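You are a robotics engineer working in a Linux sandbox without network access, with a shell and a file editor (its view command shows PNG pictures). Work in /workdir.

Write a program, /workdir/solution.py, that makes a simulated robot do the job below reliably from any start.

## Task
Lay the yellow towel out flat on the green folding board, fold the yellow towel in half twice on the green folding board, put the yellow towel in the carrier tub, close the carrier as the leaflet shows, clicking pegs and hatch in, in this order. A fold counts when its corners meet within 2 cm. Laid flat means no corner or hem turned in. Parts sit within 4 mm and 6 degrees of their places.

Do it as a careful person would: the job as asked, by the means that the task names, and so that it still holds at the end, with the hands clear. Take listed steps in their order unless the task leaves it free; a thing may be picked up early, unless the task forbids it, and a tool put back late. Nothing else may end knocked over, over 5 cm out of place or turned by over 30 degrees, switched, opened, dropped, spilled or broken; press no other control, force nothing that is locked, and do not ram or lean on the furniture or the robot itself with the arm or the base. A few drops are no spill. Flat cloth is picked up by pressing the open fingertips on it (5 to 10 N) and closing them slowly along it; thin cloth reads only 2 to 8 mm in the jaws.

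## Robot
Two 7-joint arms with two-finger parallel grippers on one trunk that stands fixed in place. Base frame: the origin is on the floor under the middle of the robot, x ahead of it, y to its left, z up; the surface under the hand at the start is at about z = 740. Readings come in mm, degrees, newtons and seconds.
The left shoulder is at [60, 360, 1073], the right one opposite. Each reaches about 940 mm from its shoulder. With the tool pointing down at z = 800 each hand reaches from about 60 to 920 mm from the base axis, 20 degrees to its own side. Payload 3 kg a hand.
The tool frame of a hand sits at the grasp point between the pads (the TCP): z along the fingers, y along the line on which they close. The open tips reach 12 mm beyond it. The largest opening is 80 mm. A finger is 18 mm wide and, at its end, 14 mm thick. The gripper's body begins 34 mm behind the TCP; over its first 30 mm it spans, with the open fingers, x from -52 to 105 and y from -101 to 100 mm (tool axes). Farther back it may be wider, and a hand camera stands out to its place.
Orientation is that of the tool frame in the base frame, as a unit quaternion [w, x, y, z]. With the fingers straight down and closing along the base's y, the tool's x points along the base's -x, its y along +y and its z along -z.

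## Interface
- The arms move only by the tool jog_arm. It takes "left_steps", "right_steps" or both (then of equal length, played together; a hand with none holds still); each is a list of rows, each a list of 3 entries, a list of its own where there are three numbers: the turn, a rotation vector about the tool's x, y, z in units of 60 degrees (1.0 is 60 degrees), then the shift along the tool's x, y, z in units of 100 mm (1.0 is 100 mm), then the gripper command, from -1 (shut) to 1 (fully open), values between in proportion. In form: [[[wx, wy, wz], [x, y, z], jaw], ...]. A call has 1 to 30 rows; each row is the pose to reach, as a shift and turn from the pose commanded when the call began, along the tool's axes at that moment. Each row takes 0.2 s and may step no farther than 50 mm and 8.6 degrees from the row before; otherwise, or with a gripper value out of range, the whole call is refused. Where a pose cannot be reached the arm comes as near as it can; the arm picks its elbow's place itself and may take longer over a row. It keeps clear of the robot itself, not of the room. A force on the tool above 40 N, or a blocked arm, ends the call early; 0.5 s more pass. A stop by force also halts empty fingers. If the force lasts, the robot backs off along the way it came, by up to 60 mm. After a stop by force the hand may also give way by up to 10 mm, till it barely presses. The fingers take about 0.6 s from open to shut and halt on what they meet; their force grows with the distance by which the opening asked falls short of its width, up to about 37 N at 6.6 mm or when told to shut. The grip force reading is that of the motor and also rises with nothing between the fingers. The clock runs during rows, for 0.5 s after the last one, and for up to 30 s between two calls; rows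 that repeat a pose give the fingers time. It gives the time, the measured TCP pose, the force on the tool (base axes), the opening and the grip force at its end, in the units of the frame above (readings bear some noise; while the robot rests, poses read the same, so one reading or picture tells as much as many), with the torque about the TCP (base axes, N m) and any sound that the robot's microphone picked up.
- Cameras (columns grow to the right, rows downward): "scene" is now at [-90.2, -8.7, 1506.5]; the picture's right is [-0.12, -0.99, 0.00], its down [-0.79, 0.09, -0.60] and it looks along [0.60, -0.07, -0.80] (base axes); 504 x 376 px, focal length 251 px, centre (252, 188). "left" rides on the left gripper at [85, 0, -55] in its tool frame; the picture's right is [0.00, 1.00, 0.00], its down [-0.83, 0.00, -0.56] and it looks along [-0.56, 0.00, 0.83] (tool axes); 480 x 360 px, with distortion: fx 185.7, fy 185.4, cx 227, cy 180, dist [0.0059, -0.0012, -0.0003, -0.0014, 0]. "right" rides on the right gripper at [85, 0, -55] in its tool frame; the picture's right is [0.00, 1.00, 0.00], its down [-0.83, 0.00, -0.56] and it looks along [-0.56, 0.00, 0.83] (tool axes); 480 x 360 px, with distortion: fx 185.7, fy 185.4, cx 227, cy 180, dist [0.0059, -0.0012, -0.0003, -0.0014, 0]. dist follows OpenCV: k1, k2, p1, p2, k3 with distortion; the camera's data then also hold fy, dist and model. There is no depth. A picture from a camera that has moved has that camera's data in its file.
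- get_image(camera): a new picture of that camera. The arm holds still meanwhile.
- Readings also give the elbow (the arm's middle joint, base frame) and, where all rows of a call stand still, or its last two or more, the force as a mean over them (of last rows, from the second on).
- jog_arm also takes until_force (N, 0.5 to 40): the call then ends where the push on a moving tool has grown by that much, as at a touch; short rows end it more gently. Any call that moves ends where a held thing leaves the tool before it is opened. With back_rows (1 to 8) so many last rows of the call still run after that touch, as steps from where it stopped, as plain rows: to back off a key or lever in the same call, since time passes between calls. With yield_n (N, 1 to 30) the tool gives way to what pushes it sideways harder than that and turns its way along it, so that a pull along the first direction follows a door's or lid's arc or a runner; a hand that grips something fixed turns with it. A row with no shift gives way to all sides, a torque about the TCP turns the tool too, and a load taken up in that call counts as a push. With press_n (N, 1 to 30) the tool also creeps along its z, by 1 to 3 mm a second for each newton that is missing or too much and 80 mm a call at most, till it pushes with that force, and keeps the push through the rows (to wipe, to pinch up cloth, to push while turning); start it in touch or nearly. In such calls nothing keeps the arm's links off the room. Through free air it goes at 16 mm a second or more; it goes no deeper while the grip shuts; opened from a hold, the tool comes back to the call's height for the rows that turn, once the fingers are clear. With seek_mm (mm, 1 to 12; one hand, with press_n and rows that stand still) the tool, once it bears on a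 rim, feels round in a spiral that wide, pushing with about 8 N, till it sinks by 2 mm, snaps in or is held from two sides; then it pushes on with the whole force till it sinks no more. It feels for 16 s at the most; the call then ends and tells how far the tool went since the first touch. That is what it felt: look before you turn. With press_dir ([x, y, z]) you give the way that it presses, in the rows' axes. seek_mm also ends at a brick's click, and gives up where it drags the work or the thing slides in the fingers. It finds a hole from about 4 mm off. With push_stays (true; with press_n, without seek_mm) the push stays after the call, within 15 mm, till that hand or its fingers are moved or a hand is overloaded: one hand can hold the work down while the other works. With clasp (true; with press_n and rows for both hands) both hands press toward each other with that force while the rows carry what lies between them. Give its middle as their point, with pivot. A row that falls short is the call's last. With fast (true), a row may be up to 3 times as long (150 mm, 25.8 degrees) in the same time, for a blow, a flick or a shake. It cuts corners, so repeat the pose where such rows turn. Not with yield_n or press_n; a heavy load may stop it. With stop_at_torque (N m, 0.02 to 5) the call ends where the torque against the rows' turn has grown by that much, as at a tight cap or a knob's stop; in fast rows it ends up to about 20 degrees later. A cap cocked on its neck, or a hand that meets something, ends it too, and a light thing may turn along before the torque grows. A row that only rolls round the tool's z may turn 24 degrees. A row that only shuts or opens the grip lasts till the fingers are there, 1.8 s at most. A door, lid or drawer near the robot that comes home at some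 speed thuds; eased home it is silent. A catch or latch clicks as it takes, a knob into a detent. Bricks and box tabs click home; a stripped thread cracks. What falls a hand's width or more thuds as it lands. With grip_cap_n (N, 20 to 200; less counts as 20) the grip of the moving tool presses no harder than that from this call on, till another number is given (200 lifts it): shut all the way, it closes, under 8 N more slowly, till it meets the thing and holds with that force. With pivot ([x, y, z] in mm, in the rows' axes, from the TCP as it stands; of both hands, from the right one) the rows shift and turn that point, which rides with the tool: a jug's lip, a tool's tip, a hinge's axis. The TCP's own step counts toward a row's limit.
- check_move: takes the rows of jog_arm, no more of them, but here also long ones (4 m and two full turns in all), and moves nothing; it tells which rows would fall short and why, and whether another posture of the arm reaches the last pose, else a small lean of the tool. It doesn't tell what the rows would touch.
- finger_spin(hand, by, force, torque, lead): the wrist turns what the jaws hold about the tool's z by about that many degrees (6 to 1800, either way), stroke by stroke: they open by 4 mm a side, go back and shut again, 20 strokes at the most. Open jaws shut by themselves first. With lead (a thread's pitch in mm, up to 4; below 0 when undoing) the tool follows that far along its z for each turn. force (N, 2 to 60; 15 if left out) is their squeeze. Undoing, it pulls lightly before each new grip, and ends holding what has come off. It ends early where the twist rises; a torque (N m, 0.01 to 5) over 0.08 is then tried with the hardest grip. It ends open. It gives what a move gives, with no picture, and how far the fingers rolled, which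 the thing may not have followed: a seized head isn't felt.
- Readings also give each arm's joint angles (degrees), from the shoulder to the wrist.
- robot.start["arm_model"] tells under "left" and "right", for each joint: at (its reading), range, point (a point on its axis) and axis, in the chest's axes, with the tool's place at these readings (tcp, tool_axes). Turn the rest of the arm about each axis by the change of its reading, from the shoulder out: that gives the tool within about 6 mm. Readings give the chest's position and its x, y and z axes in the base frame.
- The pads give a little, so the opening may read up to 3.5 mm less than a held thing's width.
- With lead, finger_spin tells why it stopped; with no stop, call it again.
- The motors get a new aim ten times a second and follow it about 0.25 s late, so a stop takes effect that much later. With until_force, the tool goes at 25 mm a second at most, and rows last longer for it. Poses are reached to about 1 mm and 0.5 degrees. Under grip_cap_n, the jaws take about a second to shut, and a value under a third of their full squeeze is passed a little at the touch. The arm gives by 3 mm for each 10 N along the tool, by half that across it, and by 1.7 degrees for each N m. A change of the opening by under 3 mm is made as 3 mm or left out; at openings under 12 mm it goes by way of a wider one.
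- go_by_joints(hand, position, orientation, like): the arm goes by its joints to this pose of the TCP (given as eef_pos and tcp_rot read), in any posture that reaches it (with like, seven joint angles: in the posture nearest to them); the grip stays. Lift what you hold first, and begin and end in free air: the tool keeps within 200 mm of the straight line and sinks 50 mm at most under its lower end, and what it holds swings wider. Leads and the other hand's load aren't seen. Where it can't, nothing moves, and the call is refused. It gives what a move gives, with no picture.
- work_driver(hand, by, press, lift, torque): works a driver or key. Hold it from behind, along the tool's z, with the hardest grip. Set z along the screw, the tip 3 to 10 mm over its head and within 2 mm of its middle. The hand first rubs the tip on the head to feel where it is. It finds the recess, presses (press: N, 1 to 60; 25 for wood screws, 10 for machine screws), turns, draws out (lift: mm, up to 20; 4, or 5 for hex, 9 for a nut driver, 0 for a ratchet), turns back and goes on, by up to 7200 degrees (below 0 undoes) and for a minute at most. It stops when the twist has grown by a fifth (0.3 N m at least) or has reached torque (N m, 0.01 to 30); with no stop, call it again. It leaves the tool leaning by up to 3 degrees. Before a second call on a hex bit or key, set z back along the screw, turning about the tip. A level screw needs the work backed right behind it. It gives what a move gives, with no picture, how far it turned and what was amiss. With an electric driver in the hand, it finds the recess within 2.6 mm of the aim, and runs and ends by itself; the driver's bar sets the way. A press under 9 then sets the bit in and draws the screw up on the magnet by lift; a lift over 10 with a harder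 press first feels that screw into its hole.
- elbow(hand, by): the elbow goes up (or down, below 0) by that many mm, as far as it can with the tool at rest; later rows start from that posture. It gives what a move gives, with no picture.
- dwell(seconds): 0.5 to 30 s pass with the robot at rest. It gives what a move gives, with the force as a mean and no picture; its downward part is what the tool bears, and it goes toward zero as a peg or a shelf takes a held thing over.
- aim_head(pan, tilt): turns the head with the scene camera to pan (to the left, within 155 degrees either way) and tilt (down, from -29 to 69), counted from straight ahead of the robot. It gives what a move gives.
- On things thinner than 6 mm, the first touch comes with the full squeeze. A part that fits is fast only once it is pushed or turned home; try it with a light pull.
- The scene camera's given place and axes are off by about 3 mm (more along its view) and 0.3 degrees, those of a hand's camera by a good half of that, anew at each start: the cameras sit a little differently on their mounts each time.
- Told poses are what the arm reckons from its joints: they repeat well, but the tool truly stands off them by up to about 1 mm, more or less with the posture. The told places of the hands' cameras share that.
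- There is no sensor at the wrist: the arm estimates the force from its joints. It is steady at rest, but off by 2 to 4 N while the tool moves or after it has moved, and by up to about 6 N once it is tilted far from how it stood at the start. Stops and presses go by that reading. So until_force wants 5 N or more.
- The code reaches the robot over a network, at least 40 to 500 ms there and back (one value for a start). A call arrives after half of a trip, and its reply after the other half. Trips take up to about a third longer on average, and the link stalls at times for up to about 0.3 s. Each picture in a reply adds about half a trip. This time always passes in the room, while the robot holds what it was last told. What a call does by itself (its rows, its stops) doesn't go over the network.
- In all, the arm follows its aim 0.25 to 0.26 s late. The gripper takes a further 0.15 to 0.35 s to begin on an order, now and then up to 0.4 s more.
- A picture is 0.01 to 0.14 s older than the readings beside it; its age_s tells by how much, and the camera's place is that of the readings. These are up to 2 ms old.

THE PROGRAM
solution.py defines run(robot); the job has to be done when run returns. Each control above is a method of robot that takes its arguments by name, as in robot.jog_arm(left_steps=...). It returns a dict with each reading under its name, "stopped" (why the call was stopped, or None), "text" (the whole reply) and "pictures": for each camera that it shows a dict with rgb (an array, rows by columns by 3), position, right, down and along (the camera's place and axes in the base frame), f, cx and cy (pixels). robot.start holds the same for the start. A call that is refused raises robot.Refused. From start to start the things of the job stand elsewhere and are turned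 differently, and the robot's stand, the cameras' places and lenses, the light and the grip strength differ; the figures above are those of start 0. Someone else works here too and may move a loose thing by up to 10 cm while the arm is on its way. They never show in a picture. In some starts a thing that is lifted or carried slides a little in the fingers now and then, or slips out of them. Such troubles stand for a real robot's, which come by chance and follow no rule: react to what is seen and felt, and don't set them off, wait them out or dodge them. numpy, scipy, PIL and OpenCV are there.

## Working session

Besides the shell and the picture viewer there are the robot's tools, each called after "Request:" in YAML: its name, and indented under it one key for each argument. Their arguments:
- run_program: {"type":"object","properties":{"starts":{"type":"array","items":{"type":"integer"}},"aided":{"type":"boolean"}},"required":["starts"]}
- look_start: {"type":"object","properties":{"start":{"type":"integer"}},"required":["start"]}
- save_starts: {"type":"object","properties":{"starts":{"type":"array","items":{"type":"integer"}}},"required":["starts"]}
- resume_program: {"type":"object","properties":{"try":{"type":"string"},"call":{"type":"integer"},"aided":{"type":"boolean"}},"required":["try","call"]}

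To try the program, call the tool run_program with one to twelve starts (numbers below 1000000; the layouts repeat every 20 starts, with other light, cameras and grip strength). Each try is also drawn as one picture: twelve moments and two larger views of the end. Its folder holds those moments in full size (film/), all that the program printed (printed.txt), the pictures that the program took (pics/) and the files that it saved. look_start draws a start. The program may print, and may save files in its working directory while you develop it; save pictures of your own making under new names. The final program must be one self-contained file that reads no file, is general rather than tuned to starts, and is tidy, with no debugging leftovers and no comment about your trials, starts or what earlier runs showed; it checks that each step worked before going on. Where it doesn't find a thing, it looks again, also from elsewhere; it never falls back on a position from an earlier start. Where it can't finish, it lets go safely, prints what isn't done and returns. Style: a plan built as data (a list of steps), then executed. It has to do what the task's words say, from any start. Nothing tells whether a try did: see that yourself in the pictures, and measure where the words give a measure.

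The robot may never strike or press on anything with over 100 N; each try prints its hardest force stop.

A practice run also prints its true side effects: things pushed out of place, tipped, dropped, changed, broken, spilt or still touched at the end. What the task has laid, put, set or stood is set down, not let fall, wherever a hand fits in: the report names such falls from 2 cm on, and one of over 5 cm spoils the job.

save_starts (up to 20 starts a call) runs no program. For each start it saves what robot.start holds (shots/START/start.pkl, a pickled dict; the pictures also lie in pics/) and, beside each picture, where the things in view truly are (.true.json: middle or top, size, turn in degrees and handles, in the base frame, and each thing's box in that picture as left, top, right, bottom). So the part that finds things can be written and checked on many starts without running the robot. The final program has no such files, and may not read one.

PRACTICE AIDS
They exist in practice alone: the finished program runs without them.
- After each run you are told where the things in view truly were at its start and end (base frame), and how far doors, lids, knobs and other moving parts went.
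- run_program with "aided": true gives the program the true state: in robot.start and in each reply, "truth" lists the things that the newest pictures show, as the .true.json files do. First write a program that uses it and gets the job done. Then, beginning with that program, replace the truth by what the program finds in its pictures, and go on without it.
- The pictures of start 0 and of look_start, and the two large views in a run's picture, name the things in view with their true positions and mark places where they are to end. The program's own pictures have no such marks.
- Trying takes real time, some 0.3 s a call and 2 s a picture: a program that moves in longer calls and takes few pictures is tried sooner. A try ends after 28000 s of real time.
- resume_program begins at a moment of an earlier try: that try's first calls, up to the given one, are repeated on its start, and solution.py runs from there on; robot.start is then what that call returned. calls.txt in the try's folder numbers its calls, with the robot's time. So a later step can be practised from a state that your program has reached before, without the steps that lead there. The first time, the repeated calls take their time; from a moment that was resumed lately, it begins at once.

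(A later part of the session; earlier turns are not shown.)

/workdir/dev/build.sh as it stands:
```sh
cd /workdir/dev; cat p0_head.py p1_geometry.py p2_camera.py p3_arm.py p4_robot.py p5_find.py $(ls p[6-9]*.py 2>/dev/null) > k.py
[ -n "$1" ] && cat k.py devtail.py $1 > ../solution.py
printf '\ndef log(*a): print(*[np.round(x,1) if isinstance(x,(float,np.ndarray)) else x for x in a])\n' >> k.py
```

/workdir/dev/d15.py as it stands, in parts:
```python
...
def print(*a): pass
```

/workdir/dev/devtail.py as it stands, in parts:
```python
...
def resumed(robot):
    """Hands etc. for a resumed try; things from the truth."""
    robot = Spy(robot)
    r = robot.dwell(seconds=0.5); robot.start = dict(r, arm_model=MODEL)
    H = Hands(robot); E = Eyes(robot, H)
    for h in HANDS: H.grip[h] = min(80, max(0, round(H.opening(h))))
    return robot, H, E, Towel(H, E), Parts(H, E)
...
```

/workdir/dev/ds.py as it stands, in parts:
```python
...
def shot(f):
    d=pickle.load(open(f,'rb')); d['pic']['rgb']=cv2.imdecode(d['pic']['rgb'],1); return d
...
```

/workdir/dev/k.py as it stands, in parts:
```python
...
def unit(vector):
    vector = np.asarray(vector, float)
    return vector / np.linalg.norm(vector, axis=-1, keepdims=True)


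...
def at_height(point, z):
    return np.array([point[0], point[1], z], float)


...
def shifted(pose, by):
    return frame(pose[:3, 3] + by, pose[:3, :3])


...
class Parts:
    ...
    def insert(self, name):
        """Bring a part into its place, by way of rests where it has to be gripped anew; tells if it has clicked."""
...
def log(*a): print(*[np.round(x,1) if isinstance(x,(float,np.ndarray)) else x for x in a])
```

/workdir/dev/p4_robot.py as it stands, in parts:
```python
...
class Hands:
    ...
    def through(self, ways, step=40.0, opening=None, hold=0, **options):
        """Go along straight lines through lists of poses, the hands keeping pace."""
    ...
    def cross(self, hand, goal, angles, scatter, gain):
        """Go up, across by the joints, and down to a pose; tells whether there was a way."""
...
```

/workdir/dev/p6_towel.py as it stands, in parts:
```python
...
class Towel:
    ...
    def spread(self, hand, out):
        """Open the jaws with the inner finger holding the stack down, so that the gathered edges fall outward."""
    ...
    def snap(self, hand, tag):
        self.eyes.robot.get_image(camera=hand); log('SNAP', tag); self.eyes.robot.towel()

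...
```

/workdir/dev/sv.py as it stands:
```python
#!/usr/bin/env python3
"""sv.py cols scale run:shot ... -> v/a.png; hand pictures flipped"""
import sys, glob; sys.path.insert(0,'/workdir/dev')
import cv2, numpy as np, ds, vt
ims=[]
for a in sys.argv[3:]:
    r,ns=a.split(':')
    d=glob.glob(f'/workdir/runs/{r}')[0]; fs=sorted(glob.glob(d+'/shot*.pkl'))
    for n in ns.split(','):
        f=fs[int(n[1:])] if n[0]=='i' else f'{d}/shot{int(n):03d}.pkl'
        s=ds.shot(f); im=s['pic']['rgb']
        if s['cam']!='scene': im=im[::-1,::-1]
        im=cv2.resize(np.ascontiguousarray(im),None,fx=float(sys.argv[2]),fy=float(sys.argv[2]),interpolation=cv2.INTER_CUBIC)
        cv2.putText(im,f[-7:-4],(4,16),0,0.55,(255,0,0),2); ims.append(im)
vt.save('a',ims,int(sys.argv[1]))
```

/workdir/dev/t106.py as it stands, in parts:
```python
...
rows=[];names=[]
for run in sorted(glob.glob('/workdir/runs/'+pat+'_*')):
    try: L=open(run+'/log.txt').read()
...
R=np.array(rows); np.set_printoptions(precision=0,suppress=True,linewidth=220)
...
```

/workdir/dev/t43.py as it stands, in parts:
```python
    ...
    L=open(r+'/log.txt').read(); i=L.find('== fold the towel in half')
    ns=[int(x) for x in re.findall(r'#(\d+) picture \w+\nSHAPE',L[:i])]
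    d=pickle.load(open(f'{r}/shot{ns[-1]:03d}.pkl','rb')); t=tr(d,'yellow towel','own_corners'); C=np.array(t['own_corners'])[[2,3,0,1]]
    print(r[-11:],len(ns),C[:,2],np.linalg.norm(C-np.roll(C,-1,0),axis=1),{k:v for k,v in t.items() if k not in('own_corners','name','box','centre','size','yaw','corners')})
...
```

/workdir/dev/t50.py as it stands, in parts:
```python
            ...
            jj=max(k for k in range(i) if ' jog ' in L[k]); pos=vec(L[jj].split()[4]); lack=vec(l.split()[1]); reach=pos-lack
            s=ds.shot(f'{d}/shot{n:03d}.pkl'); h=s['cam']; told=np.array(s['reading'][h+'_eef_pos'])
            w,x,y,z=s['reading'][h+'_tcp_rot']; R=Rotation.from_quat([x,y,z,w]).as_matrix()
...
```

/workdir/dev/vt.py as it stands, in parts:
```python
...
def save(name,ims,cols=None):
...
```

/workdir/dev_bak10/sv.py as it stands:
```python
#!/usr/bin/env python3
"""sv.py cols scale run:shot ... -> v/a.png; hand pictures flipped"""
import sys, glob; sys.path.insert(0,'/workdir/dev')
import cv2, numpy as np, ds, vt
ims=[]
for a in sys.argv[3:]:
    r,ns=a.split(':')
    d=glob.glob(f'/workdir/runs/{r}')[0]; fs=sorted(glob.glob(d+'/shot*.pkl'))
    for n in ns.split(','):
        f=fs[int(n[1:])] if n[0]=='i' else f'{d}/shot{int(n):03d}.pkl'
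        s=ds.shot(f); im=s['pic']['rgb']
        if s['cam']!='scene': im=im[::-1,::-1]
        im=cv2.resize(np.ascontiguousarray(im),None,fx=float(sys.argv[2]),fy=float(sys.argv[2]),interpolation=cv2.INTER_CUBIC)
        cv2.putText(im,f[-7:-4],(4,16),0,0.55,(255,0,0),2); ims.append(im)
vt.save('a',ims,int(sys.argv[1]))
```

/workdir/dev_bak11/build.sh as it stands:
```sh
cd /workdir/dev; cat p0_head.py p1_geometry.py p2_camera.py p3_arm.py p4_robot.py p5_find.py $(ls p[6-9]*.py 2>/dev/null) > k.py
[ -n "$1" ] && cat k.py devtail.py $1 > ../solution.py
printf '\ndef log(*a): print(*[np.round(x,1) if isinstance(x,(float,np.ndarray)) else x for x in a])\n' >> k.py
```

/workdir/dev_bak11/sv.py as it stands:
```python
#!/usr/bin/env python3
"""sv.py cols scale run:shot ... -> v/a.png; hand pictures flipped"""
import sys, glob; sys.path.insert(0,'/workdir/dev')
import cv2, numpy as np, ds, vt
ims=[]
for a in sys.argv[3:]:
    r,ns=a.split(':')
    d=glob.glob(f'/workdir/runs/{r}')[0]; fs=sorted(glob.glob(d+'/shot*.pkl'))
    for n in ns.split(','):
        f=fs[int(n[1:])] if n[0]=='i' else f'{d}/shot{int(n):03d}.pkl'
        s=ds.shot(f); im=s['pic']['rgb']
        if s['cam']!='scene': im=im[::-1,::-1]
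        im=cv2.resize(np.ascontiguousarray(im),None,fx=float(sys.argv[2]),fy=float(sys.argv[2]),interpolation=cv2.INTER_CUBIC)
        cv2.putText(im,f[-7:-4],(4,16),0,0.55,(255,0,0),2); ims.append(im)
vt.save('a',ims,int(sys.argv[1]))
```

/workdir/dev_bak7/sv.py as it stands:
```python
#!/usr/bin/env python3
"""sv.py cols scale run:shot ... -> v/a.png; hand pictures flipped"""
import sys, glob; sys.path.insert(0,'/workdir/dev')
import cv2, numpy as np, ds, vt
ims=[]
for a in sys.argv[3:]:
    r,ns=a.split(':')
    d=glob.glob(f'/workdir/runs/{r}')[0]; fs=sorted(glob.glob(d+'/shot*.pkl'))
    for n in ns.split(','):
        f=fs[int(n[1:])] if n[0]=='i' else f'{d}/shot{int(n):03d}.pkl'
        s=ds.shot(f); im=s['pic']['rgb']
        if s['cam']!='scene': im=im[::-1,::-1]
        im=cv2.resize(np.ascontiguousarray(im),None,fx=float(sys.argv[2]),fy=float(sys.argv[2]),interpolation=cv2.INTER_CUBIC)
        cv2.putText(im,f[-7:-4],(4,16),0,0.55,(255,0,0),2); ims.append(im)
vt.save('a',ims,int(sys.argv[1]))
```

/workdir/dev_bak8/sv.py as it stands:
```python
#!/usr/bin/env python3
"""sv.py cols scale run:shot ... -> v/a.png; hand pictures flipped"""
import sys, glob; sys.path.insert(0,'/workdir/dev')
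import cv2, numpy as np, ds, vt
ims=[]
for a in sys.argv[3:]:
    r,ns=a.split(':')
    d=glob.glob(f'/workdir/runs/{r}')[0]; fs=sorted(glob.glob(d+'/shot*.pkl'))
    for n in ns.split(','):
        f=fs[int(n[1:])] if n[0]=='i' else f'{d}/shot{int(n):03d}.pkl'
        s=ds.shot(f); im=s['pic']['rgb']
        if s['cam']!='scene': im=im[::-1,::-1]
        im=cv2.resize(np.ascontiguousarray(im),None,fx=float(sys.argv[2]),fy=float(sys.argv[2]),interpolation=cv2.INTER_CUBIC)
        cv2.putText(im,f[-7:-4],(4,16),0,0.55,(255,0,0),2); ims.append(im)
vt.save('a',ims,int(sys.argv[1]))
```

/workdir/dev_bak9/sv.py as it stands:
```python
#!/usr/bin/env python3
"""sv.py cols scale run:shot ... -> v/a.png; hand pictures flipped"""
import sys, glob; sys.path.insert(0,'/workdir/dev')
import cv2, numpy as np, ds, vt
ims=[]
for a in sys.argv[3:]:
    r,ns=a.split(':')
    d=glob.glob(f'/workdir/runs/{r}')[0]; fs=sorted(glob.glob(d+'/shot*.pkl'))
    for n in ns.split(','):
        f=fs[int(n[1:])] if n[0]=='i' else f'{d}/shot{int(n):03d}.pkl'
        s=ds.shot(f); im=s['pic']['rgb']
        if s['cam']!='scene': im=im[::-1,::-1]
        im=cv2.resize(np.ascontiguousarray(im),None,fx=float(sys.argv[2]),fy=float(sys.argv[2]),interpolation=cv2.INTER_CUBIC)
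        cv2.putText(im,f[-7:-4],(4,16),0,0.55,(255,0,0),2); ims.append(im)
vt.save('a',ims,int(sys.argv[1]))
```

```bash
cd /workdir/dev; python3 t106.py 075 v
```

```text
12
before  in [-39. -40. -36. -37.] [4.6, 2.6, 2.1, 1.7] lat [30. 39. 41. 35.] [3.3, 1.6, 3.5, 1.5] z [ 0.  7. 13. 19.]
shut    in [-10. -15. -18. -11.] [2.6, 2.9, 3.6, 4.7] lat [23. 34. 33. 33.] [6.5, 4.0, 3.2, 2.5] z [ 5. 12. 24. 43.]
laid    in [-16. -18. -17.  -3.] [2.2, 2.8, 3.6, 6.7] lat [22. 33. 34. 31.] [7.6, 3.3, 4.3, 2.4] z [16. 27. 39. 56.]
final   in [-40. -53. -50. -50.] [10.7, 3.1, 2.2, 3.1] lat [23. 33. 34. 27.] [6.6, 3.4, 4.1, 2.2] z [-0.  4. 12. 20.]
rel change in [-11.7, -13.5, -12.0] [11.7, 11.6, 10.7] lat [0.2, 0.1, -1.5] [4.5, 4.4, 5.4]
gap before 12.8 after 19.2 [38. 32. 28. 26. 21. 18. 15. 12. 12. 11. 10.  9.]
('075_start133', 12.5, 9.5, 11.9) lat [28. 39. 40. 36.] [16. 29. 30. 36.] [18. 35. 30. 34.] [26. 34. 35. 29.] in [-40. -41. -36. -33.] [-14. -19. -20.  -8.] [-17. -22. -21.  -1.] [-52. -55. -49. -49.] z [25. 26. 38. 55.] [ 0.  5. 11. 19.]
('075_start238', 9.2, 11.7, 12.6) lat [35. 39. 44. 35.] [31. 37. 38. 30.] [33. 35. 39. 31.] [28. 33. 38. 30.] in [-33. -37. -34. -36.] [-10. -12. -16. -15.] [-15. -15. -14.  -9.] [-45. -53. -51. -51.] z [14. 23. 37. 43.] [ 0.  3.  9. 15.]
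('075_start247', 15.2, 11.0, 13.7) lat [25. 37. 40. 35.] [17. 29. 31. 36.] [19. 30. 35. 33.] [25. 35. 36. 25.] in [-40. -39. -36. -36.] [-12. -18. -25.  -8.] [-15. -19. -19.  -1.] [-52. -54. -51. -52.] z [25. 29. 43. 62.] [ 0.  5. 11. 20.]
('075_start252', 18.2, 21.3, 12.2) lat [27. 40. 45. 37.] [25. 32. 36. 36.] [20. 32. 39. 36.] [20. 30. 36. 23.] in [-28. -35. -32. -37.] [ -9. -19. -22. -14.] [-17. -18. -16.  -1.] [-41. -54. -55. -56.] z [10. 28. 42. 60.] [ 0.  1.  6. 12.]
('075_start260', 11.7, 17.5, 13.1) lat [31. 37. 42. 36.] [28. 34. 36. 29.] [28. 35. 37. 28.] [20. 31. 37. 29.] in [-38. -41. -33. -36.] [ -5. -11. -12. -14.] [-13. -15. -12. -10.] [-47. -56. -51. -54.] z [17. 29. 39. 45.] [ 0.  2.  9. 15.]
('075_start261', 11.0, 32.1, 14.6) lat [33. 42. 32. 31.] [30. 41. 27. 31.] [32. 36. 29. 29.] [32. 35. 26. 28.] in [-45. -41. -38. -39.] [-13. -13. -17.  -6.] [-14. -18. -13.   4.] [-20. -52. -47. -44.] z [ 8. 31. 38. 63.] [ 0. 13. 22. 33.]
('075_start262', 11.7, 9.2, 11.9) lat [31. 38. 43. 37.] [26. 32. 35. 34.] [27. 33. 34. 31.] [25. 31. 33. 24.] in [-39. -39. -36. -36.] [-10. -15. -17.  -6.] [-15. -15. -14.   4.] [-47. -50. -47. -45.] z [20. 35. 44. 60.] [ 0.  5. 11. 21.]
('075_start265', 18.0, 25.5, 13.5) lat [25. 38. 43. 34.] [16. 28. 35. 32.] [15. 31. 38. 29.] [20. 28. 38. 28.] in [-38. -39. -34. -38.] [-11. -13. -20. -17.] [-15. -17. -17.  -6.] [-33. -46. -51. -49.] z [19. 24. 38. 62.] [ 0.  0. 12. 20.]
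('075_start271', 11.2, 15.0, 12.0) lat [31. 42. 39. 36.] [24. 40. 35. 32.] [23. 39. 33. 28.] [24. 39. 32. 29.] in [-41. -37. -37. -37.] [-11. -13. -13. -16.] [-16. -19. -17. -14.] [-48. -48. -52. -51.] z [26. 31. 36. 47.] [ 0.  4.  8. 16.]
('075_start284', 10.6, 28.2, 12.5) lat [27. 37. 36. 35.] [17. 32. 28. 35.] [19. 32. 29. 34.] [18. 31. 29. 27.] in [-45. -45. -40. -37.] [-12. -19. -19.  -3.] [-18. -22. -19.   7.] [-31. -56. -52. -51.] z [ 6. 24. 38. 62.] [ 0.  6. 14. 24.]
('075_start289', 10.3, 11.7, 13.0) lat [34. 41. 44. 37.] [30. 36. 36. 31.] [30. 36. 38. 30.] [32. 38. 38. 30.] in [-39. -41. -34. -39.] [ -6. -15. -15. -17.] [-12. -17. -14. -13.] [-43. -53. -47. -50.] z [16. 26. 40. 43.] [ 0.  3. 11. 16.]
('075_start292', 13.9, 38.3, 12.4) lat [27. 38. 40. 35.] [13. 35. 32. 31.] [ 6. 26. 26. 28.] [ 6. 27. 29. 25.] in [-43. -43. -37. -39.] [-12. -14. -19. -11.] [-20. -23. -24.   1.] [-22. -54. -50. -49.] z [ 1. 17. 34. 65.] [-1.  6. 19. 33.]
```

```bash
cd /workdir/dev; cat old_stow.txt | cut -c1-160 | head -70; grep -n "F \[" ../runs/075_start252/log.txt | grep -B0 -A1 "F \[.*[3-9][0-9]" | head -5; grep -B3 "stopped" ../runs/075_start252/log.txt | grep -B3 -i "force\|40 N" | cut -c1-200 | head -30
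```

```text
    def stow(self, shape, inset=60):
        """Take all four layers at the open edge, and draw the hanging towel out on the floor of the tub."""
        tub, inward = self.things['tub'], -shape.normals[0]
        along = unit(shape.corners[1] - shape.corners[0])
        edge = shape.corners[0] + inset * along
        quarter = turn(Z, heading(tub[:, 0]) + 90 - heading(inward))
        top = carry(tub, [inset - shape.lengths()[0] / 2, 55, 106])
        hand, rotation = self.take_edge(HANDS, edge, inward, 4, 62, 20, lambda rotation: [
            frame(top + 80 * Z, quarter @ rotation), frame(carry(tub, [0, 0, 60]), quarter @ rotation)])
        start = self.hands.pose(hand)[:3, 3]
        self.hands.move(hand, *(frame(start + way * inward + rise * Z, rotation)
                                for way, rise in ((10, 30), (50, 90), (70, 150))), step=15)
        self.check_hold([hand], 10)
        self.hands.move(hand, frame(at_height(top, start[2] + 150), quarter @ rotation), step=25)
        self.hands.move(hand, frame(top, quarter @ rotation), step=15)
        self.sweep({hand: (lay(top, -78 * tub[:3, 1], 62, 10), quarter @ rotation)})
        self.check_hold([hand], 10)
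        self.let_go([hand], (25, 35, 45, 50, 50), -15 * tub[:3, 1])
        self.place = tub[:3, 3]

    def stow_by_fold(self, shape, share=0.5):
        """Take all four layers at the last fold, and draw the hanging towel out on the floor of the tub."""
        tub, inward = self.things['tub'], shape.left
        edge = shape.along(1, share)
        quarter = turn(Z, heading(tub[:, 0]) + 180 - heading(inward))
        aside = (0.5 - share) * 128
        top, end = carry(tub, [[-100, -aside, 190], [55, -aside, 42]])
        hand, rotation = self.take_edge(HANDS, edge, inward, 4, 62, 20, lambda rotation: [
            frame(top + 50 * Z, quarter @ rotation), frame(end + 25 * Z, quarter @ rotation)])
        start = self.hands.pose(hand)[:3, 3]
        self.hands.move(hand, *(frame(start + way * inward + rise * Z, rotation)
                                for way, rise in ((10, 35), (45, 100), (90, 165), (100, 215))), step=15)
        self.check_hold([hand], 10)
        self.hands.move(hand, frame(at_height(top, start[2] + 215), quarter @ rotation), step=20, hold=3)
        self.hands.move(hand, frame(top, quarter @ rotation), step=12)
        self.eyes.take(OTHER[hand])
        touched = top + 45 * tub[:3, 0] - 36 * Z
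        self.sweep({hand: ([*np.linspace(top, touched, 6)[1:], *lay(touched, at_height(end - touched, 0), (touched - end)[2], 14)], quarter @ rotation)})
        self.check_hold([hand], 10)
        self.let_go([hand], (25, 35, 45, 50, 50), 10 * tub[:3, 0])
        self.place = tub[:3, 3]
    def stow(self, shape, slant=45, inset=0, wide=56, most=20, force=7):
        """Take all four layers at their corners, and draw the hanging towel out on the floor of the tub."""
        tub, along = self.things['tub'], unit(shape.corners[1] - shape.corners[0])
        inward = turn(Z, -slant) @ np.cross(Z, along)
        edge = shape.corners[0] + inset * along + 4 * inward * (slant > 20)
        held = edge + (wide - 9) * inward - shape.centre
        quarter = turn(Z, heading(tub[:, 0]) + SPIN - heading(np.cross(Z, along)))
        way = -unit(quarter @ held)
        end = at_height(tub[:3, 3] + quarter @ (held - 7 * inward), TABLE + 36)
        hang = ((shape.corners - shape.centre - held) @ quarter.T @ way).max()
        top = at_height(end + (hang - 10) * way, TABLE + TIP + 12 + hang)
        hand, rotation = self.take_edge(HANDS, edge, inward, 4, wide, most, lambda rotation: [
            frame(top + 50 * Z, quarter @ rotation), frame(end + 50 * Z, quarter @ rotation)], force)
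        start, rise = self.hands.pose(hand)[:3, 3], hang + 60
        log('STOW', held, hang, top, end, hand)
        self.hands.move(hand, *(frame(start + share * hang * quarter.T @ way + up * rise * Z, rotation)
                                for share, up in ((0.05, 0.15), (0.3, 0.45), (0.55, 0.75), (0.7, 1))), step=15)
        self.check_hold([hand], 6)
        self.eyes.take('scene'); self.eyes.robot.towel()
        self.hands.move(hand, frame(at_height(top, start[2] + rise), quarter @ rotation), step=20, hold=3)
        self.hands.move(hand, frame(top, quarter @ rotation), step=12)
        self.eyes.take('scene'); self.eyes.robot.towel()
        touched = top - 0.25 * hang * way - 0.2 * hang * Z
        self.sweep({hand: ([*np.linspace(top, touched, 6)[1:],
                            *lay(touched, at_height(end - touched, 0), (touched - end)[2], 14)], quarter @ rotation)})
        self.check_hold([hand], 6)
        self.let_go([hand], (25, 35, 45, 50, 50))
        self.place = tub[:3, 3]
2:#1 t4 go_ l [161.,960.,1080.1] F [1,1,-1] op 80.0 g 0 J [-74,10,-7,104,1,65,-1]  
3:#2 t6 go_ r [550.,-628.2,1068.5] F [-1,0,0] op 80.0 g 0 J [-9,2,-20,116,2,62,10] like [-29, 2, 1, 117, 1, 62, 11] 
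4:#3 t9 go_ r [159.6,-960.4,1079.7] F [0,-1,-1] op 80.0 g 0 J [-75,10,-6,104,2,66,-2]  
6:#5 t14 go_ l [548.6,230.9,1045.9] F [1,2,-2] op 80.0 g 0 J [13,2,1,118,4,74,12]  
8:#7 t19 go_ l [159.4,960.3,1080.] F [3,0,-3] op 80.0 g 0 J [-75,10,-6,104,1,66,-2]  
#194 t425 jog l [517.4,214.5,781.6] F [-1,0,-2] op 64.0 g 0 J [22,24,-7,145,-20,1,-55]  
#195 t426 jog l [518.8,214.5,777.2] F [-4,2,6] op 63.9 g 0 J [22,24,-6,144,-20,1,-55]  {'press_n': 7}
#196 t428 jog l [520.9,215.3,777.] F [0,0,-1] op 50.2 g 0 J [23,25,-8,145,-21,-1,-55]  {'press_n': 7}
    | stopped in row 4 (left hand): the force on the tool passed its limit at 40 N (the readings are from after the stop); the commanded pose is now the measured one
#197 t429 jog l [522.4,214.7,777.4] F [2,1,1] op 38.1 g 1 J [25,25,-10,145,-22,-3,-54]  {'press_n': 7}
    | stopped in row 3 (left hand): the force on the tool passed its limit at 40 N (the readings are from after the stop); the commanded pose is now the measured one
#198 t430 jog l [528.3,214.5,778.1] F [1,0,0] op 28.2 g 1 J [32,27,-17,145,-21,-8,-52]  {'press_n': 7}
    | stopped in row 3 (left hand): the force on the tool passed its limit at 40 N (the readings are from after the stop); the commanded pose is now the measured one
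```

```bash
cd /workdir; for r in 292 261 284; do grep -B1 "SNAP" runs/075_start$r/log.txt | grep picture | tr '\n' ' '; echo; done; a=""; for r in 292 261 284; do n=$(grep -B1 "SNAP" runs/075_start$r/log.txt | grep picture | sed 's/#\([0-9]*\).*/\1/' | tr '\n' ',' | sed 's/,$//'); a="$a 075_start$r:$n"; done; python3 dev/sv.py 3 1.0 $a
```

```text
#163 picture left #169 picture left #174 picture left 
#144 picture left #150 picture left #155 picture left 
#167 picture left #173 picture left #178 picture left 
```

View /workdir/v/a.png

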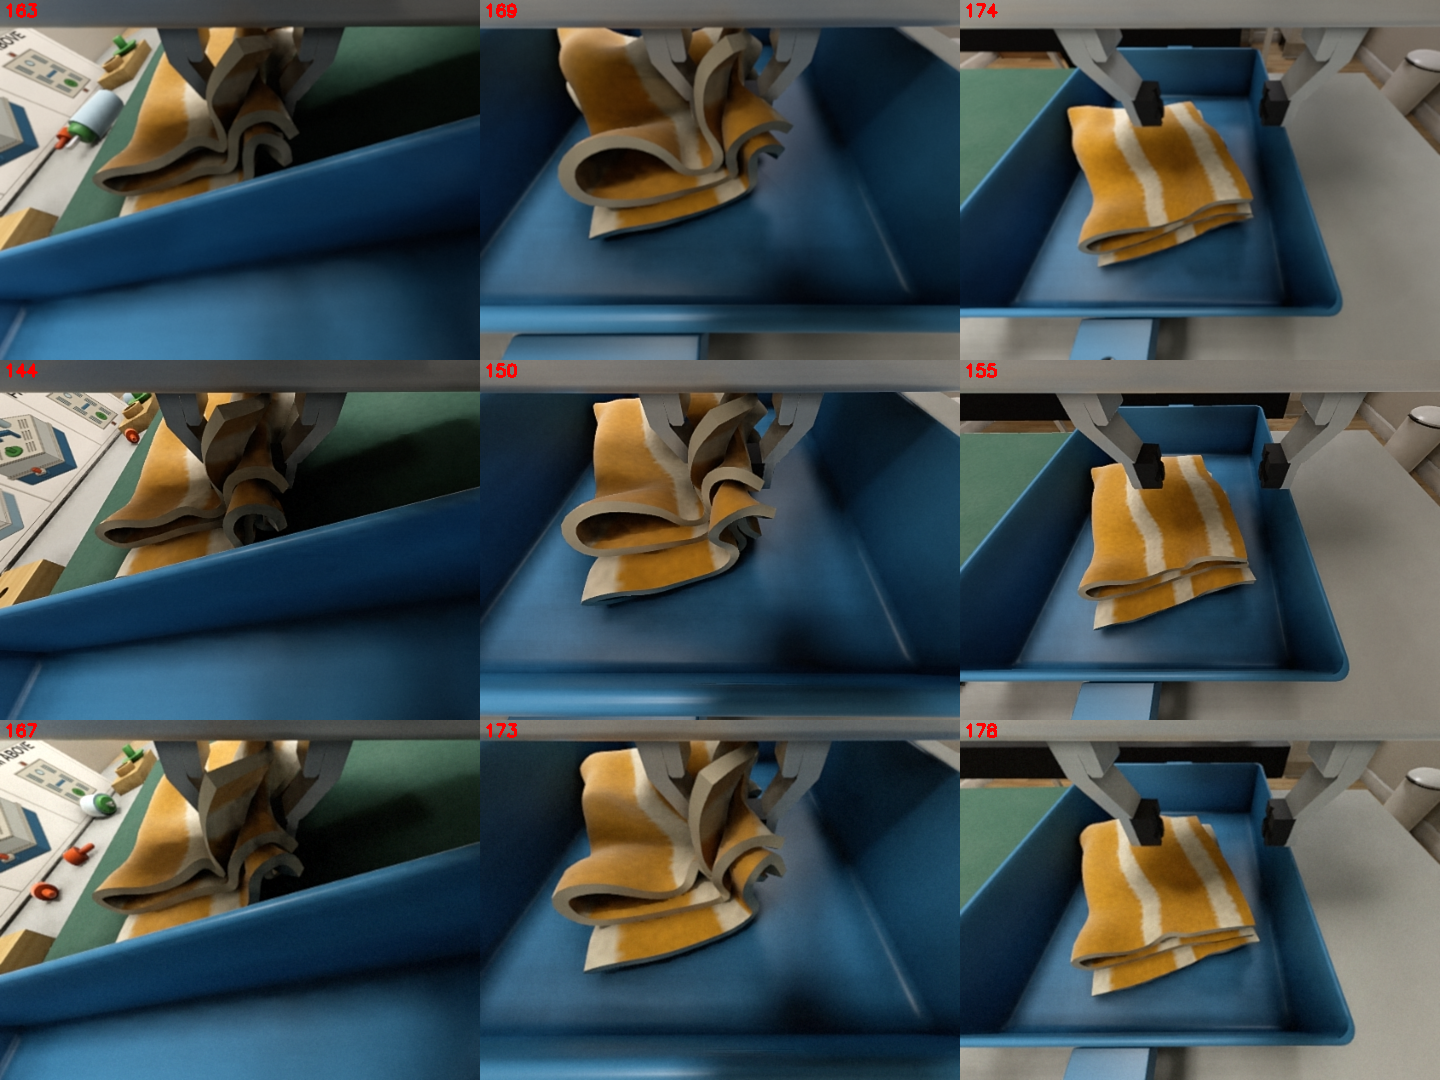

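```bash
cd /workdir/dev; cat > d17.py <<'E'
OUT, SIDE_, UP, FORCE = 20.0, 12.0, 12.0, 3
def run(robot):
    robot, H, E, T, P = resumed(robot)
    hand = min(HANDS, key=H.opening); H.grip[hand] = 0
    pose = H.pose(hand); out = unit(at_height(pose[:3, 1] * np.sign(pose[1, 1]), 0)); side = np.cross(out, Z)
    T.snap(hand, 'laid')
    away = OUT * out + SIDE_ * side
    H.through({hand: [shifted(pose, UP * Z + 0.4 * away), shifted(pose, UP * Z + away), shifted(pose, away - 4 * Z)]}, step=7)
    T.snap(hand, 'over')
    H.through({hand: [shifted(pose, -4 * Z)]}, step=5)
    T.snap(hand, 'back')
    T.spread(hand, out)
    T.snap(hand, 'free')
E
sh build.sh d17.py; grep -n "def through" -A22 p3_arm.py p4_robot.py | cut -c1-170; sed -n 160,172p ../runs/075_start292/calls.txt | cut -c1-140
```

```text
p4_robot.py:93:    def through(self, ways, step=40.0, opening=None, hold=0, **options):
p4_robot.py-94-        """Go along straight lines through lists of poses, the hands keeping pace."""
p4_robot.py-95-        here = {hand: self.pose(hand) for hand in ways}
p4_robot.py-96-        paths = {hand: [] for hand in ways}
p4_robot.py-97-        for goals in zip(*ways.values()):
p4_robot.py-98-            legs = list(zip(ways, goals))
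p4_robot.py-99-            count = int(max(max(np.linalg.norm(goal[:3, 3] - here[hand][:3, 3]) / step,
p4_robot.py-100-                                angle_between(here[hand], goal) / 8) for hand, goal in legs)) + 1
p4_robot.py-101-            for hand, goal in legs:
p4_robot.py-102-                grip = self.grip[hand] if opening is None else opening
p4_robot.py-103-                paths[hand] += [(blend(here[hand], goal, (row + 1) / count), grip) for row in range(count)]
p4_robot.py-104-                here[hand] = goal
p4_robot.py-105-        return self.follow({hand: path + path[-1:] * hold for hand, path in paths.items()}, **options)
p4_robot.py-106-
p4_robot.py-107-    def move(self, hand, *poses, within=6.0, **options):
p4_robot.py-108-        """Go through the poses; being stopped on the way or falling short is trouble."""
p4_robot.py-109-        stopped = self.through({hand: poses}, **options)
p4_robot.py-110-        if stopped or np.linalg.norm((self.pose(hand) - poses[-1])[:3, 3]) > within:
p4_robot.py-111-            raise Trouble(f"the {hand} hand was {stopped or 'at the end of its reach'}")
p4_robot.py-112-
p4_robot.py-113-    def jaws(self, hands, *openings, **options):
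p4_robot.py-114-        return self.follow({hand: [(self.pose(hand), opening) for opening in openings] for hand in hands}, **options)
p4_robot.py-115-
160 364.7 s jog_arm
161 366.7 s jog_arm
162 372.5 s jog_arm
163 372.8 s get_image
164 377.5 s jog_arm
165 381.1 s jog_arm
166 381.3 s get_image
167 383.7 s jog_arm
168 389.1 s jog_arm
169 389.4 s get_image
170 391.5 s jog_arm
171 394.9 s jog_arm
172 395.9 s jog_arm
```

Request:
resume_program:
  try: "075_start292"
  call: 168
  aided: true

```text
start 292: the program ran to its end; ended at 405 s after 11 calls; force stops 0; side effects: none; picture: runs/076_start292/film.png
truly, at the start (base frame, mm): yellow towel middle [594.0, 55.0, 764.0], its own corners [[730.0, -78.0, 759.0], [715.0, 227.0, 759.0], [554.0, 87.0, 764.0], [472.0, -79.0, 759.0]], 77% lying open; green folding board top [569.0, 47.0, 756.0], turned 90.0 degrees; carrier tub top [598.0, 378.0, 744.0], turned -90.0 degrees; carrier cover middle [594.0, -311.0, 795.0], turned -88.0 degrees; drinking bottle middle [766.0, 85.0, 757.0], turned -18.0 degrees; cover peg middle [833.0, 81.0, 750.0], turned 85.0 degrees; cover peg middle [849.0, 354.0, 750.0], turned 71.0 degrees; feeding hatch middle [807.0, -169.0, 776.0], turned 90.0 degrees; carrier tub middle [598.0, 378.0, 771.0], turned -90.0 degrees; bottle block middle [807.0, -136.0, 757.0], turned -90.0 degrees; green folding board middle [569.0, 47.0, 748.0], turned -90.0 degrees; peg block middle [785.0, 263.0, 751.0], turned -90.0 degrees
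truly, at the end (base frame, mm): yellow towel middle [608.0, 375.0, 762.0], its own corners [[667.0, 450.0, 777.0], [645.0, 431.0, 747.0], [666.0, 450.0, 748.0], [670.0, 449.0, 761.0]], 22% lying open; green folding board top [569.0, 47.0, 756.0], turned 90.0 degrees; carrier tub top [598.0, 378.0, 744.0], turned -90.0 degrees; carrier cover middle [594.0, -311.0, 795.0], turned -88.0 degrees; drinking bottle middle [766.0, 85.0, 757.0], turned -18.0 degrees; feeding hatch middle [807.0, -169.0, 776.0], turned 90.0 degrees; carrier tub middle [598.0, 378.0, 771.0], turned -90.0 degrees; peg block middle [785.0, 263.0, 751.0], turned -90.0 degrees; green folding board middle [569.0, 47.0, 748.0], turned -90.0 degrees
```

```bash
cd /workdir; cut -c1-120 runs/076_start292/log.txt; grep -A1 "SNAP" runs/075_start292/log.txt
```

```text
#2 picture left
SNAP laid
   TRUE4 BL [642,420,748] TL [20,3,16] TR [20,4,33] BR [22,-21,64] GAP 30.4
#3 t393 jog l [647.,420.5,774.6] F [0,1,4] op 10.4 g 41 J [-20,36,13,116,-17,29,-174]  
#4 picture left
SNAP over
   TRUE4 BL [653,441,746] TL [19,3,16] TR [21,4,33] BR [22,-21,63] GAP 30.4
#5 t395 jog l [636.8,399.7,773.2] F [3,4,4] op 10.4 g 42 J [-18,35,13,119,-18,28,-172]  
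#6 picture left
SNAP back
   TRUE4 BL [643,423,747] TL [19,1,14] TR [21,1,31] BR [22,-25,61] GAP 33.3
#7 t398 jog l [636.8,399.2,772.6] F [1,3,5] op 10.4 g 42 J [-18,35,13,119,-18,28,-172]  {'press_n': 5}
#8 t401 jog l [636.2,419.5,770.2] F [2,-2,4] op 55.2 g 1 J [-20,36,14,118,-18,28,-174]  {'press_n': 5}
#9 t402 jog l [636.2,419.8,770.2] F [2,-2,4] op 55.2 g 1 J [-20,36,14,118,-18,28,-174]  
#10 t404 jog l [635.4,420.9,838.7] F [0,0,-1] op 55.2 g 0 J [-23,27,17,121,-14,34,-176]  
#11 picture left
SNAP free
   TRUE4 BL [645,431,747] TL [21,19,1] TR [25,18,14] BR [22,19,30] GAP 30.8
SNAP shut
   TRUE4 BL [537,227,761] TL [0,22,3] TR [-6,20,16] BR [2,18,51] GAP 22.0
--
SNAP laid
   TRUE4 BL [642,420,748] TL [20,3,16] TR [20,4,33] BR [22,-21,64] GAP 30.4
--
SNAP free
   TRUE4 BL [642,422,746] TL [21,32,7] TR [23,28,20] BR [19,27,34] GAP 38.3
```

```bash
cd /workdir/dev; cat > t107.py <<'E'
import sys; sys.argv=['x',sys.argv[1]]
import io,contextlib
with contextlib.redirect_stdout(io.StringIO()): exec(open('t106.py').read())
ref=(R[:,3,1:3,:2]-R[:,0,1:3,:2]).mean(1); d=R[:,3,0,:2]-R[:,0,0,:2]-ref
order=np.argsort(R[:,0,0,0])
for i in order:
    r=R[i]; print(names[i][0][:3]+names[i][0][9:],'in',r[0,:,0],'lat',r[0,:,1],'op',names[i][3],'shutz',r[1,:,2],'laidz %.0f'%r[2,0,2],'dBL',d[i],'dBR',R[i,3,3,:2]-R[i,0,3,:2]-ref[i],'gap %.0f %.0f'%names[i][1:3])
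E
python3 t107.py '06[356789]'
```

```text
063171 in [-46. -45. -41. -43.] lat [37. 49. 43. 42.] op 13.6 shutz [ 0.  9. 21. 58.] laidz 19 dBL [-1.  3.] dBR [1. 0.] gap 12 11
069271 in [-41. -39. -36. -38.] lat [44. 54. 53. 47.] op 11.4 shutz [ 0.  6. 24. 56.] laidz 9 dBL [ 13. -15.] dBR [-2.  1.] gap 11 28
069264 in [-40. -40. -36. -40.] lat [37. 47. 50. 44.] op 13.7 shutz [ 4.  6. 19. 58.] laidz 18 dBL [-1. -3.] dBR [-1. -2.] gap 13 15
069269 in [-39. -41. -35. -38.] lat [38. 44. 50. 42.] op 12.1 shutz [ 9. 19. 34. 54.] laidz 20 dBL [ 4. -1.] dBR [-4.  0.] gap 13 15
066247 in [-39. -36. -36. -33.] lat [30. 45. 45. 45.] op 12.2 shutz [ 7. 28. 32. 58.] laidz 18 dBL [ 3. -3.] dBR [6. 2.] gap 16 22
069267 in [-39. -41. -36. -35.] lat [36. 49. 49. 47.] op 13.0 shutz [ 2. 25. 30. 55.] laidz 18 dBL [ 3. -2.] dBR [-6.  0.] gap 13 16
066233 in [-38. -32. -37. -36.] lat [44. 53. 53. 44.] op 12.2 shutz [ 0. 26. 29. 44.] laidz 17 dBL [ 5. -1.] dBR [-4. -3.] gap 11 16
069266 in [-38. -36. -35. -36.] lat [43. 50. 52. 45.] op 12.2 shutz [10. 31. 38. 57.] laidz 19 dBL [ 6. -1.] dBR [-2. -2.] gap 9 10
069268 in [-38. -39. -35. -34.] lat [39. 50. 50. 45.] op 13.2 shutz [ 3. 25. 30. 55.] laidz 21 dBL [ 2. -2.] dBR [-4.  2.] gap 11 14
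066244 in [-37. -35. -35. -36.] lat [40. 52. 49. 44.] op 12.2 shutz [ 5. 29. 33. 47.] laidz 15 dBL [6. 1.] dBR [-4.  1.] gap 12 14
063174 in [-37. -38. -36. -36.] lat [42. 50. 50. 46.] op 11.6 shutz [10. 31. 36. 58.] laidz 22 dBL [4. 1.] dBR [0. 2.] gap 8 9
068257 in [-37. -35. -35. -37.] lat [45. 51. 52. 44.] op 11.8 shutz [11. 19. 24. 30.] laidz 23 dBL [4. 1.] dBR [-3. -3.] gap 8 14
063166 in [-36. -35. -33. -38.] lat [44. 50. 50. 44.] op 12.3 shutz [ 9. 22. 27. 31.] laidz 22 dBL [4. 2.] dBR [-1. -4.] gap 8 16
069270 in [-36. -38. -34. -33.] lat [40. 48. 51. 41.] op 11.5 shutz [ 8. 22. 29. 45.] laidz 23 dBL [3. 0.] dBR [-6. -0.] gap 12 12
066251 in [-36. -35. -36. -40.] lat [41. 51. 49. 43.] op 11.8 shutz [ 7. 13. 24. 28.] laidz 30 dBL [ 1. -7.] dBR [-3.  0.] gap 10 17
069265 in [-36. -38. -33. -38.] lat [36. 48. 52. 43.] op 11.2 shutz [ 5. 11. 24. 28.] laidz 0 dBL [ 3. -5.] dBR [-0. -1.] gap 16 22
068261 in [-36. -32. -36. -34.] lat [43. 52. 47. 40.] op 11.7 shutz [10. 31. 31. 49.] laidz 21 dBL [ 4. -0.] dBR [-3. -2.] gap 12 18
066245 in [-35. -33. -32. -34.] lat [42. 52. 50. 43.] op 12.6 shutz [ 7. 27. 32. 49.] laidz 18 dBL [5. 1.] dBR [-3. -1.] gap 10 14
069274 in [-35. -39. -34. -32.] lat [38. 50. 50. 46.] op 12.0 shutz [ 5. 26. 32. 54.] laidz 22 dBL [-5. -3.] dBR [1. 1.] gap 12 17
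068260 in [-34. -37. -34. -41.] lat [43. 47. 51. 42.] op 12.7 shutz [ 9. 18. 30. 30.] laidz 20 dBL [-1. -6.] dBR [ 1. -1.] gap 12 15
068259 in [-34. -35. -34. -36.] lat [40. 51. 50. 45.] op 13.4 shutz [ 4. 24. 29. 34.] laidz 18 dBL [ 3. -1.] dBR [-4. -2.] gap 11 15
065226 in [-34. -35. -34. -37.] lat [42. 51. 49. 45.] op 12.2 shutz [ 7. 22. 27. 32.] laidz 18 dBL [2. 0.] dBR [-2.  2.] gap 9 10
066243 in [-34. -35. -32. -35.] lat [42. 49. 46. 43.] op 12.5 shutz [10. 25. 28. 50.] laidz 23 dBL [4. 1.] dBR [-3. -3.] gap 7 14
068256 in [-33. -31. -33. -37.] lat [44. 53. 53. 44.] op 12.4 shutz [ 5. 21. 26. 30.] laidz 18 dBL [ 4. -1.] dBR [2. 3.] gap 11 11
067242 in [-33. -32. -32. -37.] lat [39. 49. 49. 45.] op 12.6 shutz [ 5. 22. 28. 52.] laidz 23 dBL [ 1. -1.] dBR [0. 1.] gap 10 12
068253 in [-33. -38. -33. -34.] lat [38. 44. 52. 40.] op 12.9 shutz [ 5. 16. 28. 46.] laidz 21 dBL [4. 1.] dBR [-5. -7.] gap 14 18
063179 in [-33. -31. -34. -34.] lat [41. 49. 50. 40.] op 12.3 shutz [ 9. 27. 31. 47.] laidz 18 dBL [5. 1.] dBR [-1. -5.] gap 10 18
069272 in [-33. -32. -33. -33.] lat [45. 53. 54. 45.] op 11.6 shutz [ 4. 30. 36. 56.] laidz 18 dBL [ 0. -3.] dBR [-4. -1.] gap 9 12
065236 in [-33. -35. -36. -37.] lat [36. 48. 46. 45.] op 12.4 shutz [ 5. 21. 26. 31.] laidz 19 dBL [-1. -0.] dBR [-1.  2.] gap 12 12
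063160 in [-33. -31. -33. -31.] lat [45. 53. 49. 44.] op 13.0 shutz [ 0. 23. 28. 54.] laidz 19 dBL [ 4. -0.] dBR [-2. -3.] gap 9 12
068242 in [-33. -36. -34. -36.] lat [42. 44. 51. 41.] op 12.9 shutz [ 5. 16. 28. 36.] laidz 18 dBL [ 2. -2.] dBR [-4. -4.] gap 10 12
063176 in [-32. -32. -35. -38.] lat [42. 54. 45. 42.] op 13.6 shutz [ 5. 23. 25. 29.] laidz 13 dBL [ 2. -2.] dBR [-2. -1.] gap 14 16
069263 in [-32. -39. -31. -35.] lat [43. 49. 54. 46.] op 11.6 shutz [10. 20. 35. 56.] laidz 23 dBL [-1. -1.] dBR [ 1. -0.] gap 11 12
068255 in [-32. -33. -33. -31.] lat [39. 50. 50. 44.] op 12.0 shutz [ 2. 26. 31. 50.] laidz 9 dBL [ 0. -3.] dBR [-0.  1.] gap 11 14
065235 in [-32. -32. -32. -33.] lat [39. 46. 53. 42.] op 15.0 shutz [ 6. 22. 28. 52.] laidz 12 dBL [ 0. -2.] dBR [-0.  4.] gap 14 16
065234 in [-32. -35. -36. -36.] lat [45. 52. 54. 45.] op 11.4 shutz [ 7. 22. 28. 54.] laidz 20 dBL [-0. -4.] dBR [-4. -1.] gap 10 13
066248 in [-32. -33. -33. -38.] lat [42. 51. 51. 43.] op 13.7 shutz [ 8. 19. 25. 30.] laidz 20 dBL [1. 2.] dBR [ 1. -1.] gap 9 13
063165 in [-32. -35. -35. -37.] lat [37. 44. 51. 39.] op 12.5 shutz [ 5. 17. 25. 28.] laidz 21 dBL [2. 3.] dBR [-4. -5.] gap 15 15
069273 in [-31. -35. -33. -29.] lat [35. 43. 51. 41.] op 13.2 shutz [ 2. 22. 29. 47.] laidz 18 dBL [-1.  1.] dBR [ 0. -2.] gap 16 13
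068258 in [-31. -35. -34. -36.] lat [43. 51. 51. 44.] op 12.2 shutz [ 8. 23. 29. 32.] laidz 20 dBL [-0.  1.] dBR [-3. -1.] gap 8 13
065240 in [-31. -31. -32. -35.] lat [44. 51. 53. 45.] op 12.6 shutz [10. 23. 27. 49.] laidz 22 dBL [ 0. -3.] dBR [1. 1.] gap 9 13
065241 in [-31. -33. -33. -34.] lat [42. 50. 53. 44.] op 12.9 shutz [ 9. 25. 32. 51.] laidz 24 dBL [-2. -2.] dBR [9. 2.] gap 11 14
068252 in [-31. -28. -32. -37.] lat [37. 49. 55. 45.] op 12.1 shutz [ 9. 10. 19. 26.] laidz 20 dBL [ 1. -7.] dBR [3. 1.] gap 18 24
065227 in [-31. -35. -35. -37.] lat [41. 51. 54. 45.] op 12.7 shutz [ 2. 16. 22. 55.] laidz 21 dBL [ 1. -4.] dBR [-3. -3.] gap 13 19
066246 in [-30. -37. -34. -33.] lat [44. 48. 54. 47.] op 11.5 shutz [11. 19. 32. 52.] laidz 20 dBL [-2. -3.] dBR [-1. -3.] gap 10 11
063162 in [-30. -33. -34. -38.] lat [43. 48. 52. 40.] op 12.4 shutz [11. 19. 26. 29.] laidz 25 dBL [-2. -2.] dBR [-0.  1.] gap 13 11
063133 in [-30. -33. -32. -34.] lat [29. 41. 50. 45.] op 12.1 shutz [10. 14. 28. 60.] laidz 22 dBL [-2. -0.] dBR [ 6. -1.] gap 21 20
065239 in [-30. -35. -35. -36.] lat [38. 52. 51. 43.] op 11.8 shutz [ 2. 20. 26. 30.] laidz 11 dBL [1. 1.] dBR [-5.  1.] gap 15 15
063161 in [-30. -33. -35. -33.] lat [41. 51. 46. 45.] op 12.5 shutz [ 8. 29. 34. 56.] laidz 13 dBL [-1. -1.] dBR [ 2. -0.] gap 10 13
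066234 in [-30. -35. -36. -35.] lat [42. 52. 48. 44.] op 11.2 shutz [ 3. 15. 24. 57.] laidz 12 dBL [-2. -4.] dBR [-5.  3.] gap 12 15
068262 in [-30. -32. -34. -36.] lat [40. 47. 52. 42.] op 11.5 shutz [ 9. 21. 27. 43.] laidz 24 dBL [ 0. -1.] dBR [-1. -2.] gap 12 13
063157 in [-30. -33. -33. -34.] lat [40. 47. 51. 40.] op 12.4 shutz [ 7. 24. 30. 47.] laidz 25 dBL [-1. -2.] dBR [-1.  0.] gap 12 14
068254 in [-30. -33. -35. -35.] lat [43. 52. 53. 44.] op 11.8 shutz [ 8. 18. 24. 28.] laidz 18 dBL [-1. -0.] dBR [-6. -4.] gap 12 15
066249 in [-29. -34. -35. -33.] lat [40. 44. 50. 38.] op 11.5 shutz [ 4. 16. 27. 47.] laidz 17 dBL [1. 0.] dBR [-1. -6.] gap 12 16
065233 in [-29. -31. -34. -36.] lat [39. 48. 52. 44.] op 12.2 shutz [ 5. 22. 28. 59.] laidz 24 dBL [-2. -1.] dBR [ 1. -3.] gap 14 14
065232 in [-27. -33. -33. -35.] lat [42. 46. 49. 42.] op 12.2 shutz [ 9. 21. 30. 45.] laidz 22 dBL [-1. -3.] dBR [-2. -0.] gap 9 12
065238 in [-27. -33. -34. -33.] lat [37. 42. 51. 38.] op 12.5 shutz [ 1. 14. 20. 41.] laidz 14 dBL [-2.  2.] dBR [-6. -8.] gap 16 20
066250 in [-27. -33. -34. -34.] lat [42. 48. 54. 44.] op 11.7 shutz [ 8. 23. 31. 50.] laidz 23 dBL [-2. -2.] dBR [-3. -3.] gap 14 15
063168 in [-27. -33. -35. -33.] lat [36. 47. 49. 41.] op 12.3 shutz [ 2. 16. 23. 47.] laidz 17 dBL [-0. -1.] dBR [5. 0.] gap 15 16
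065237 in [-25. -30. -34. -31.] lat [35. 40. 50. 38.] op 12.5 shutz [ 1. 11. 16. 44.] laidz 16 dBL [-3.  2.] dBR [5. 1.] gap 18 14
```

```bash
cd /workdir; cat > /tmp/crop.py <<'E'
import sys,glob,re; sys.path.insert(0,'/workdir/dev')
import cv2,numpy as np,ds,vt
ims=[]
tags=sys.argv[1].split(',')
for r in sys.argv[2:]:
    d='/workdir/runs/'+r[:3]+'_start'+r[3:]; L=open(d+'/log.txt').read()
    for tag in tags:
        n=int(re.findall(r'#(\d+) picture \w+\nSNAP '+tag,L)[-1])
        im=ds.shot(f'{d}/shot{n:03d}.pkl')['pic']['rgb'][::-1,::-1][20:220,150:350]
        im=cv2.resize(np.ascontiguousarray(im),None,fx=1.2,fy=1.2,interpolation=cv2.INTER_CUBIC)
        cv2.putText(im,r+' '+tag,(4,16),0,0.55,(255,0,0),2); ims.append(im)
vt.save('a',ims,6)
E
python3 /tmp/crop.py shut,laid 075133 075247 075262 075289 075271 075238 075265 075252 075260 069271 069265 069264
```

```text
(no output)
```

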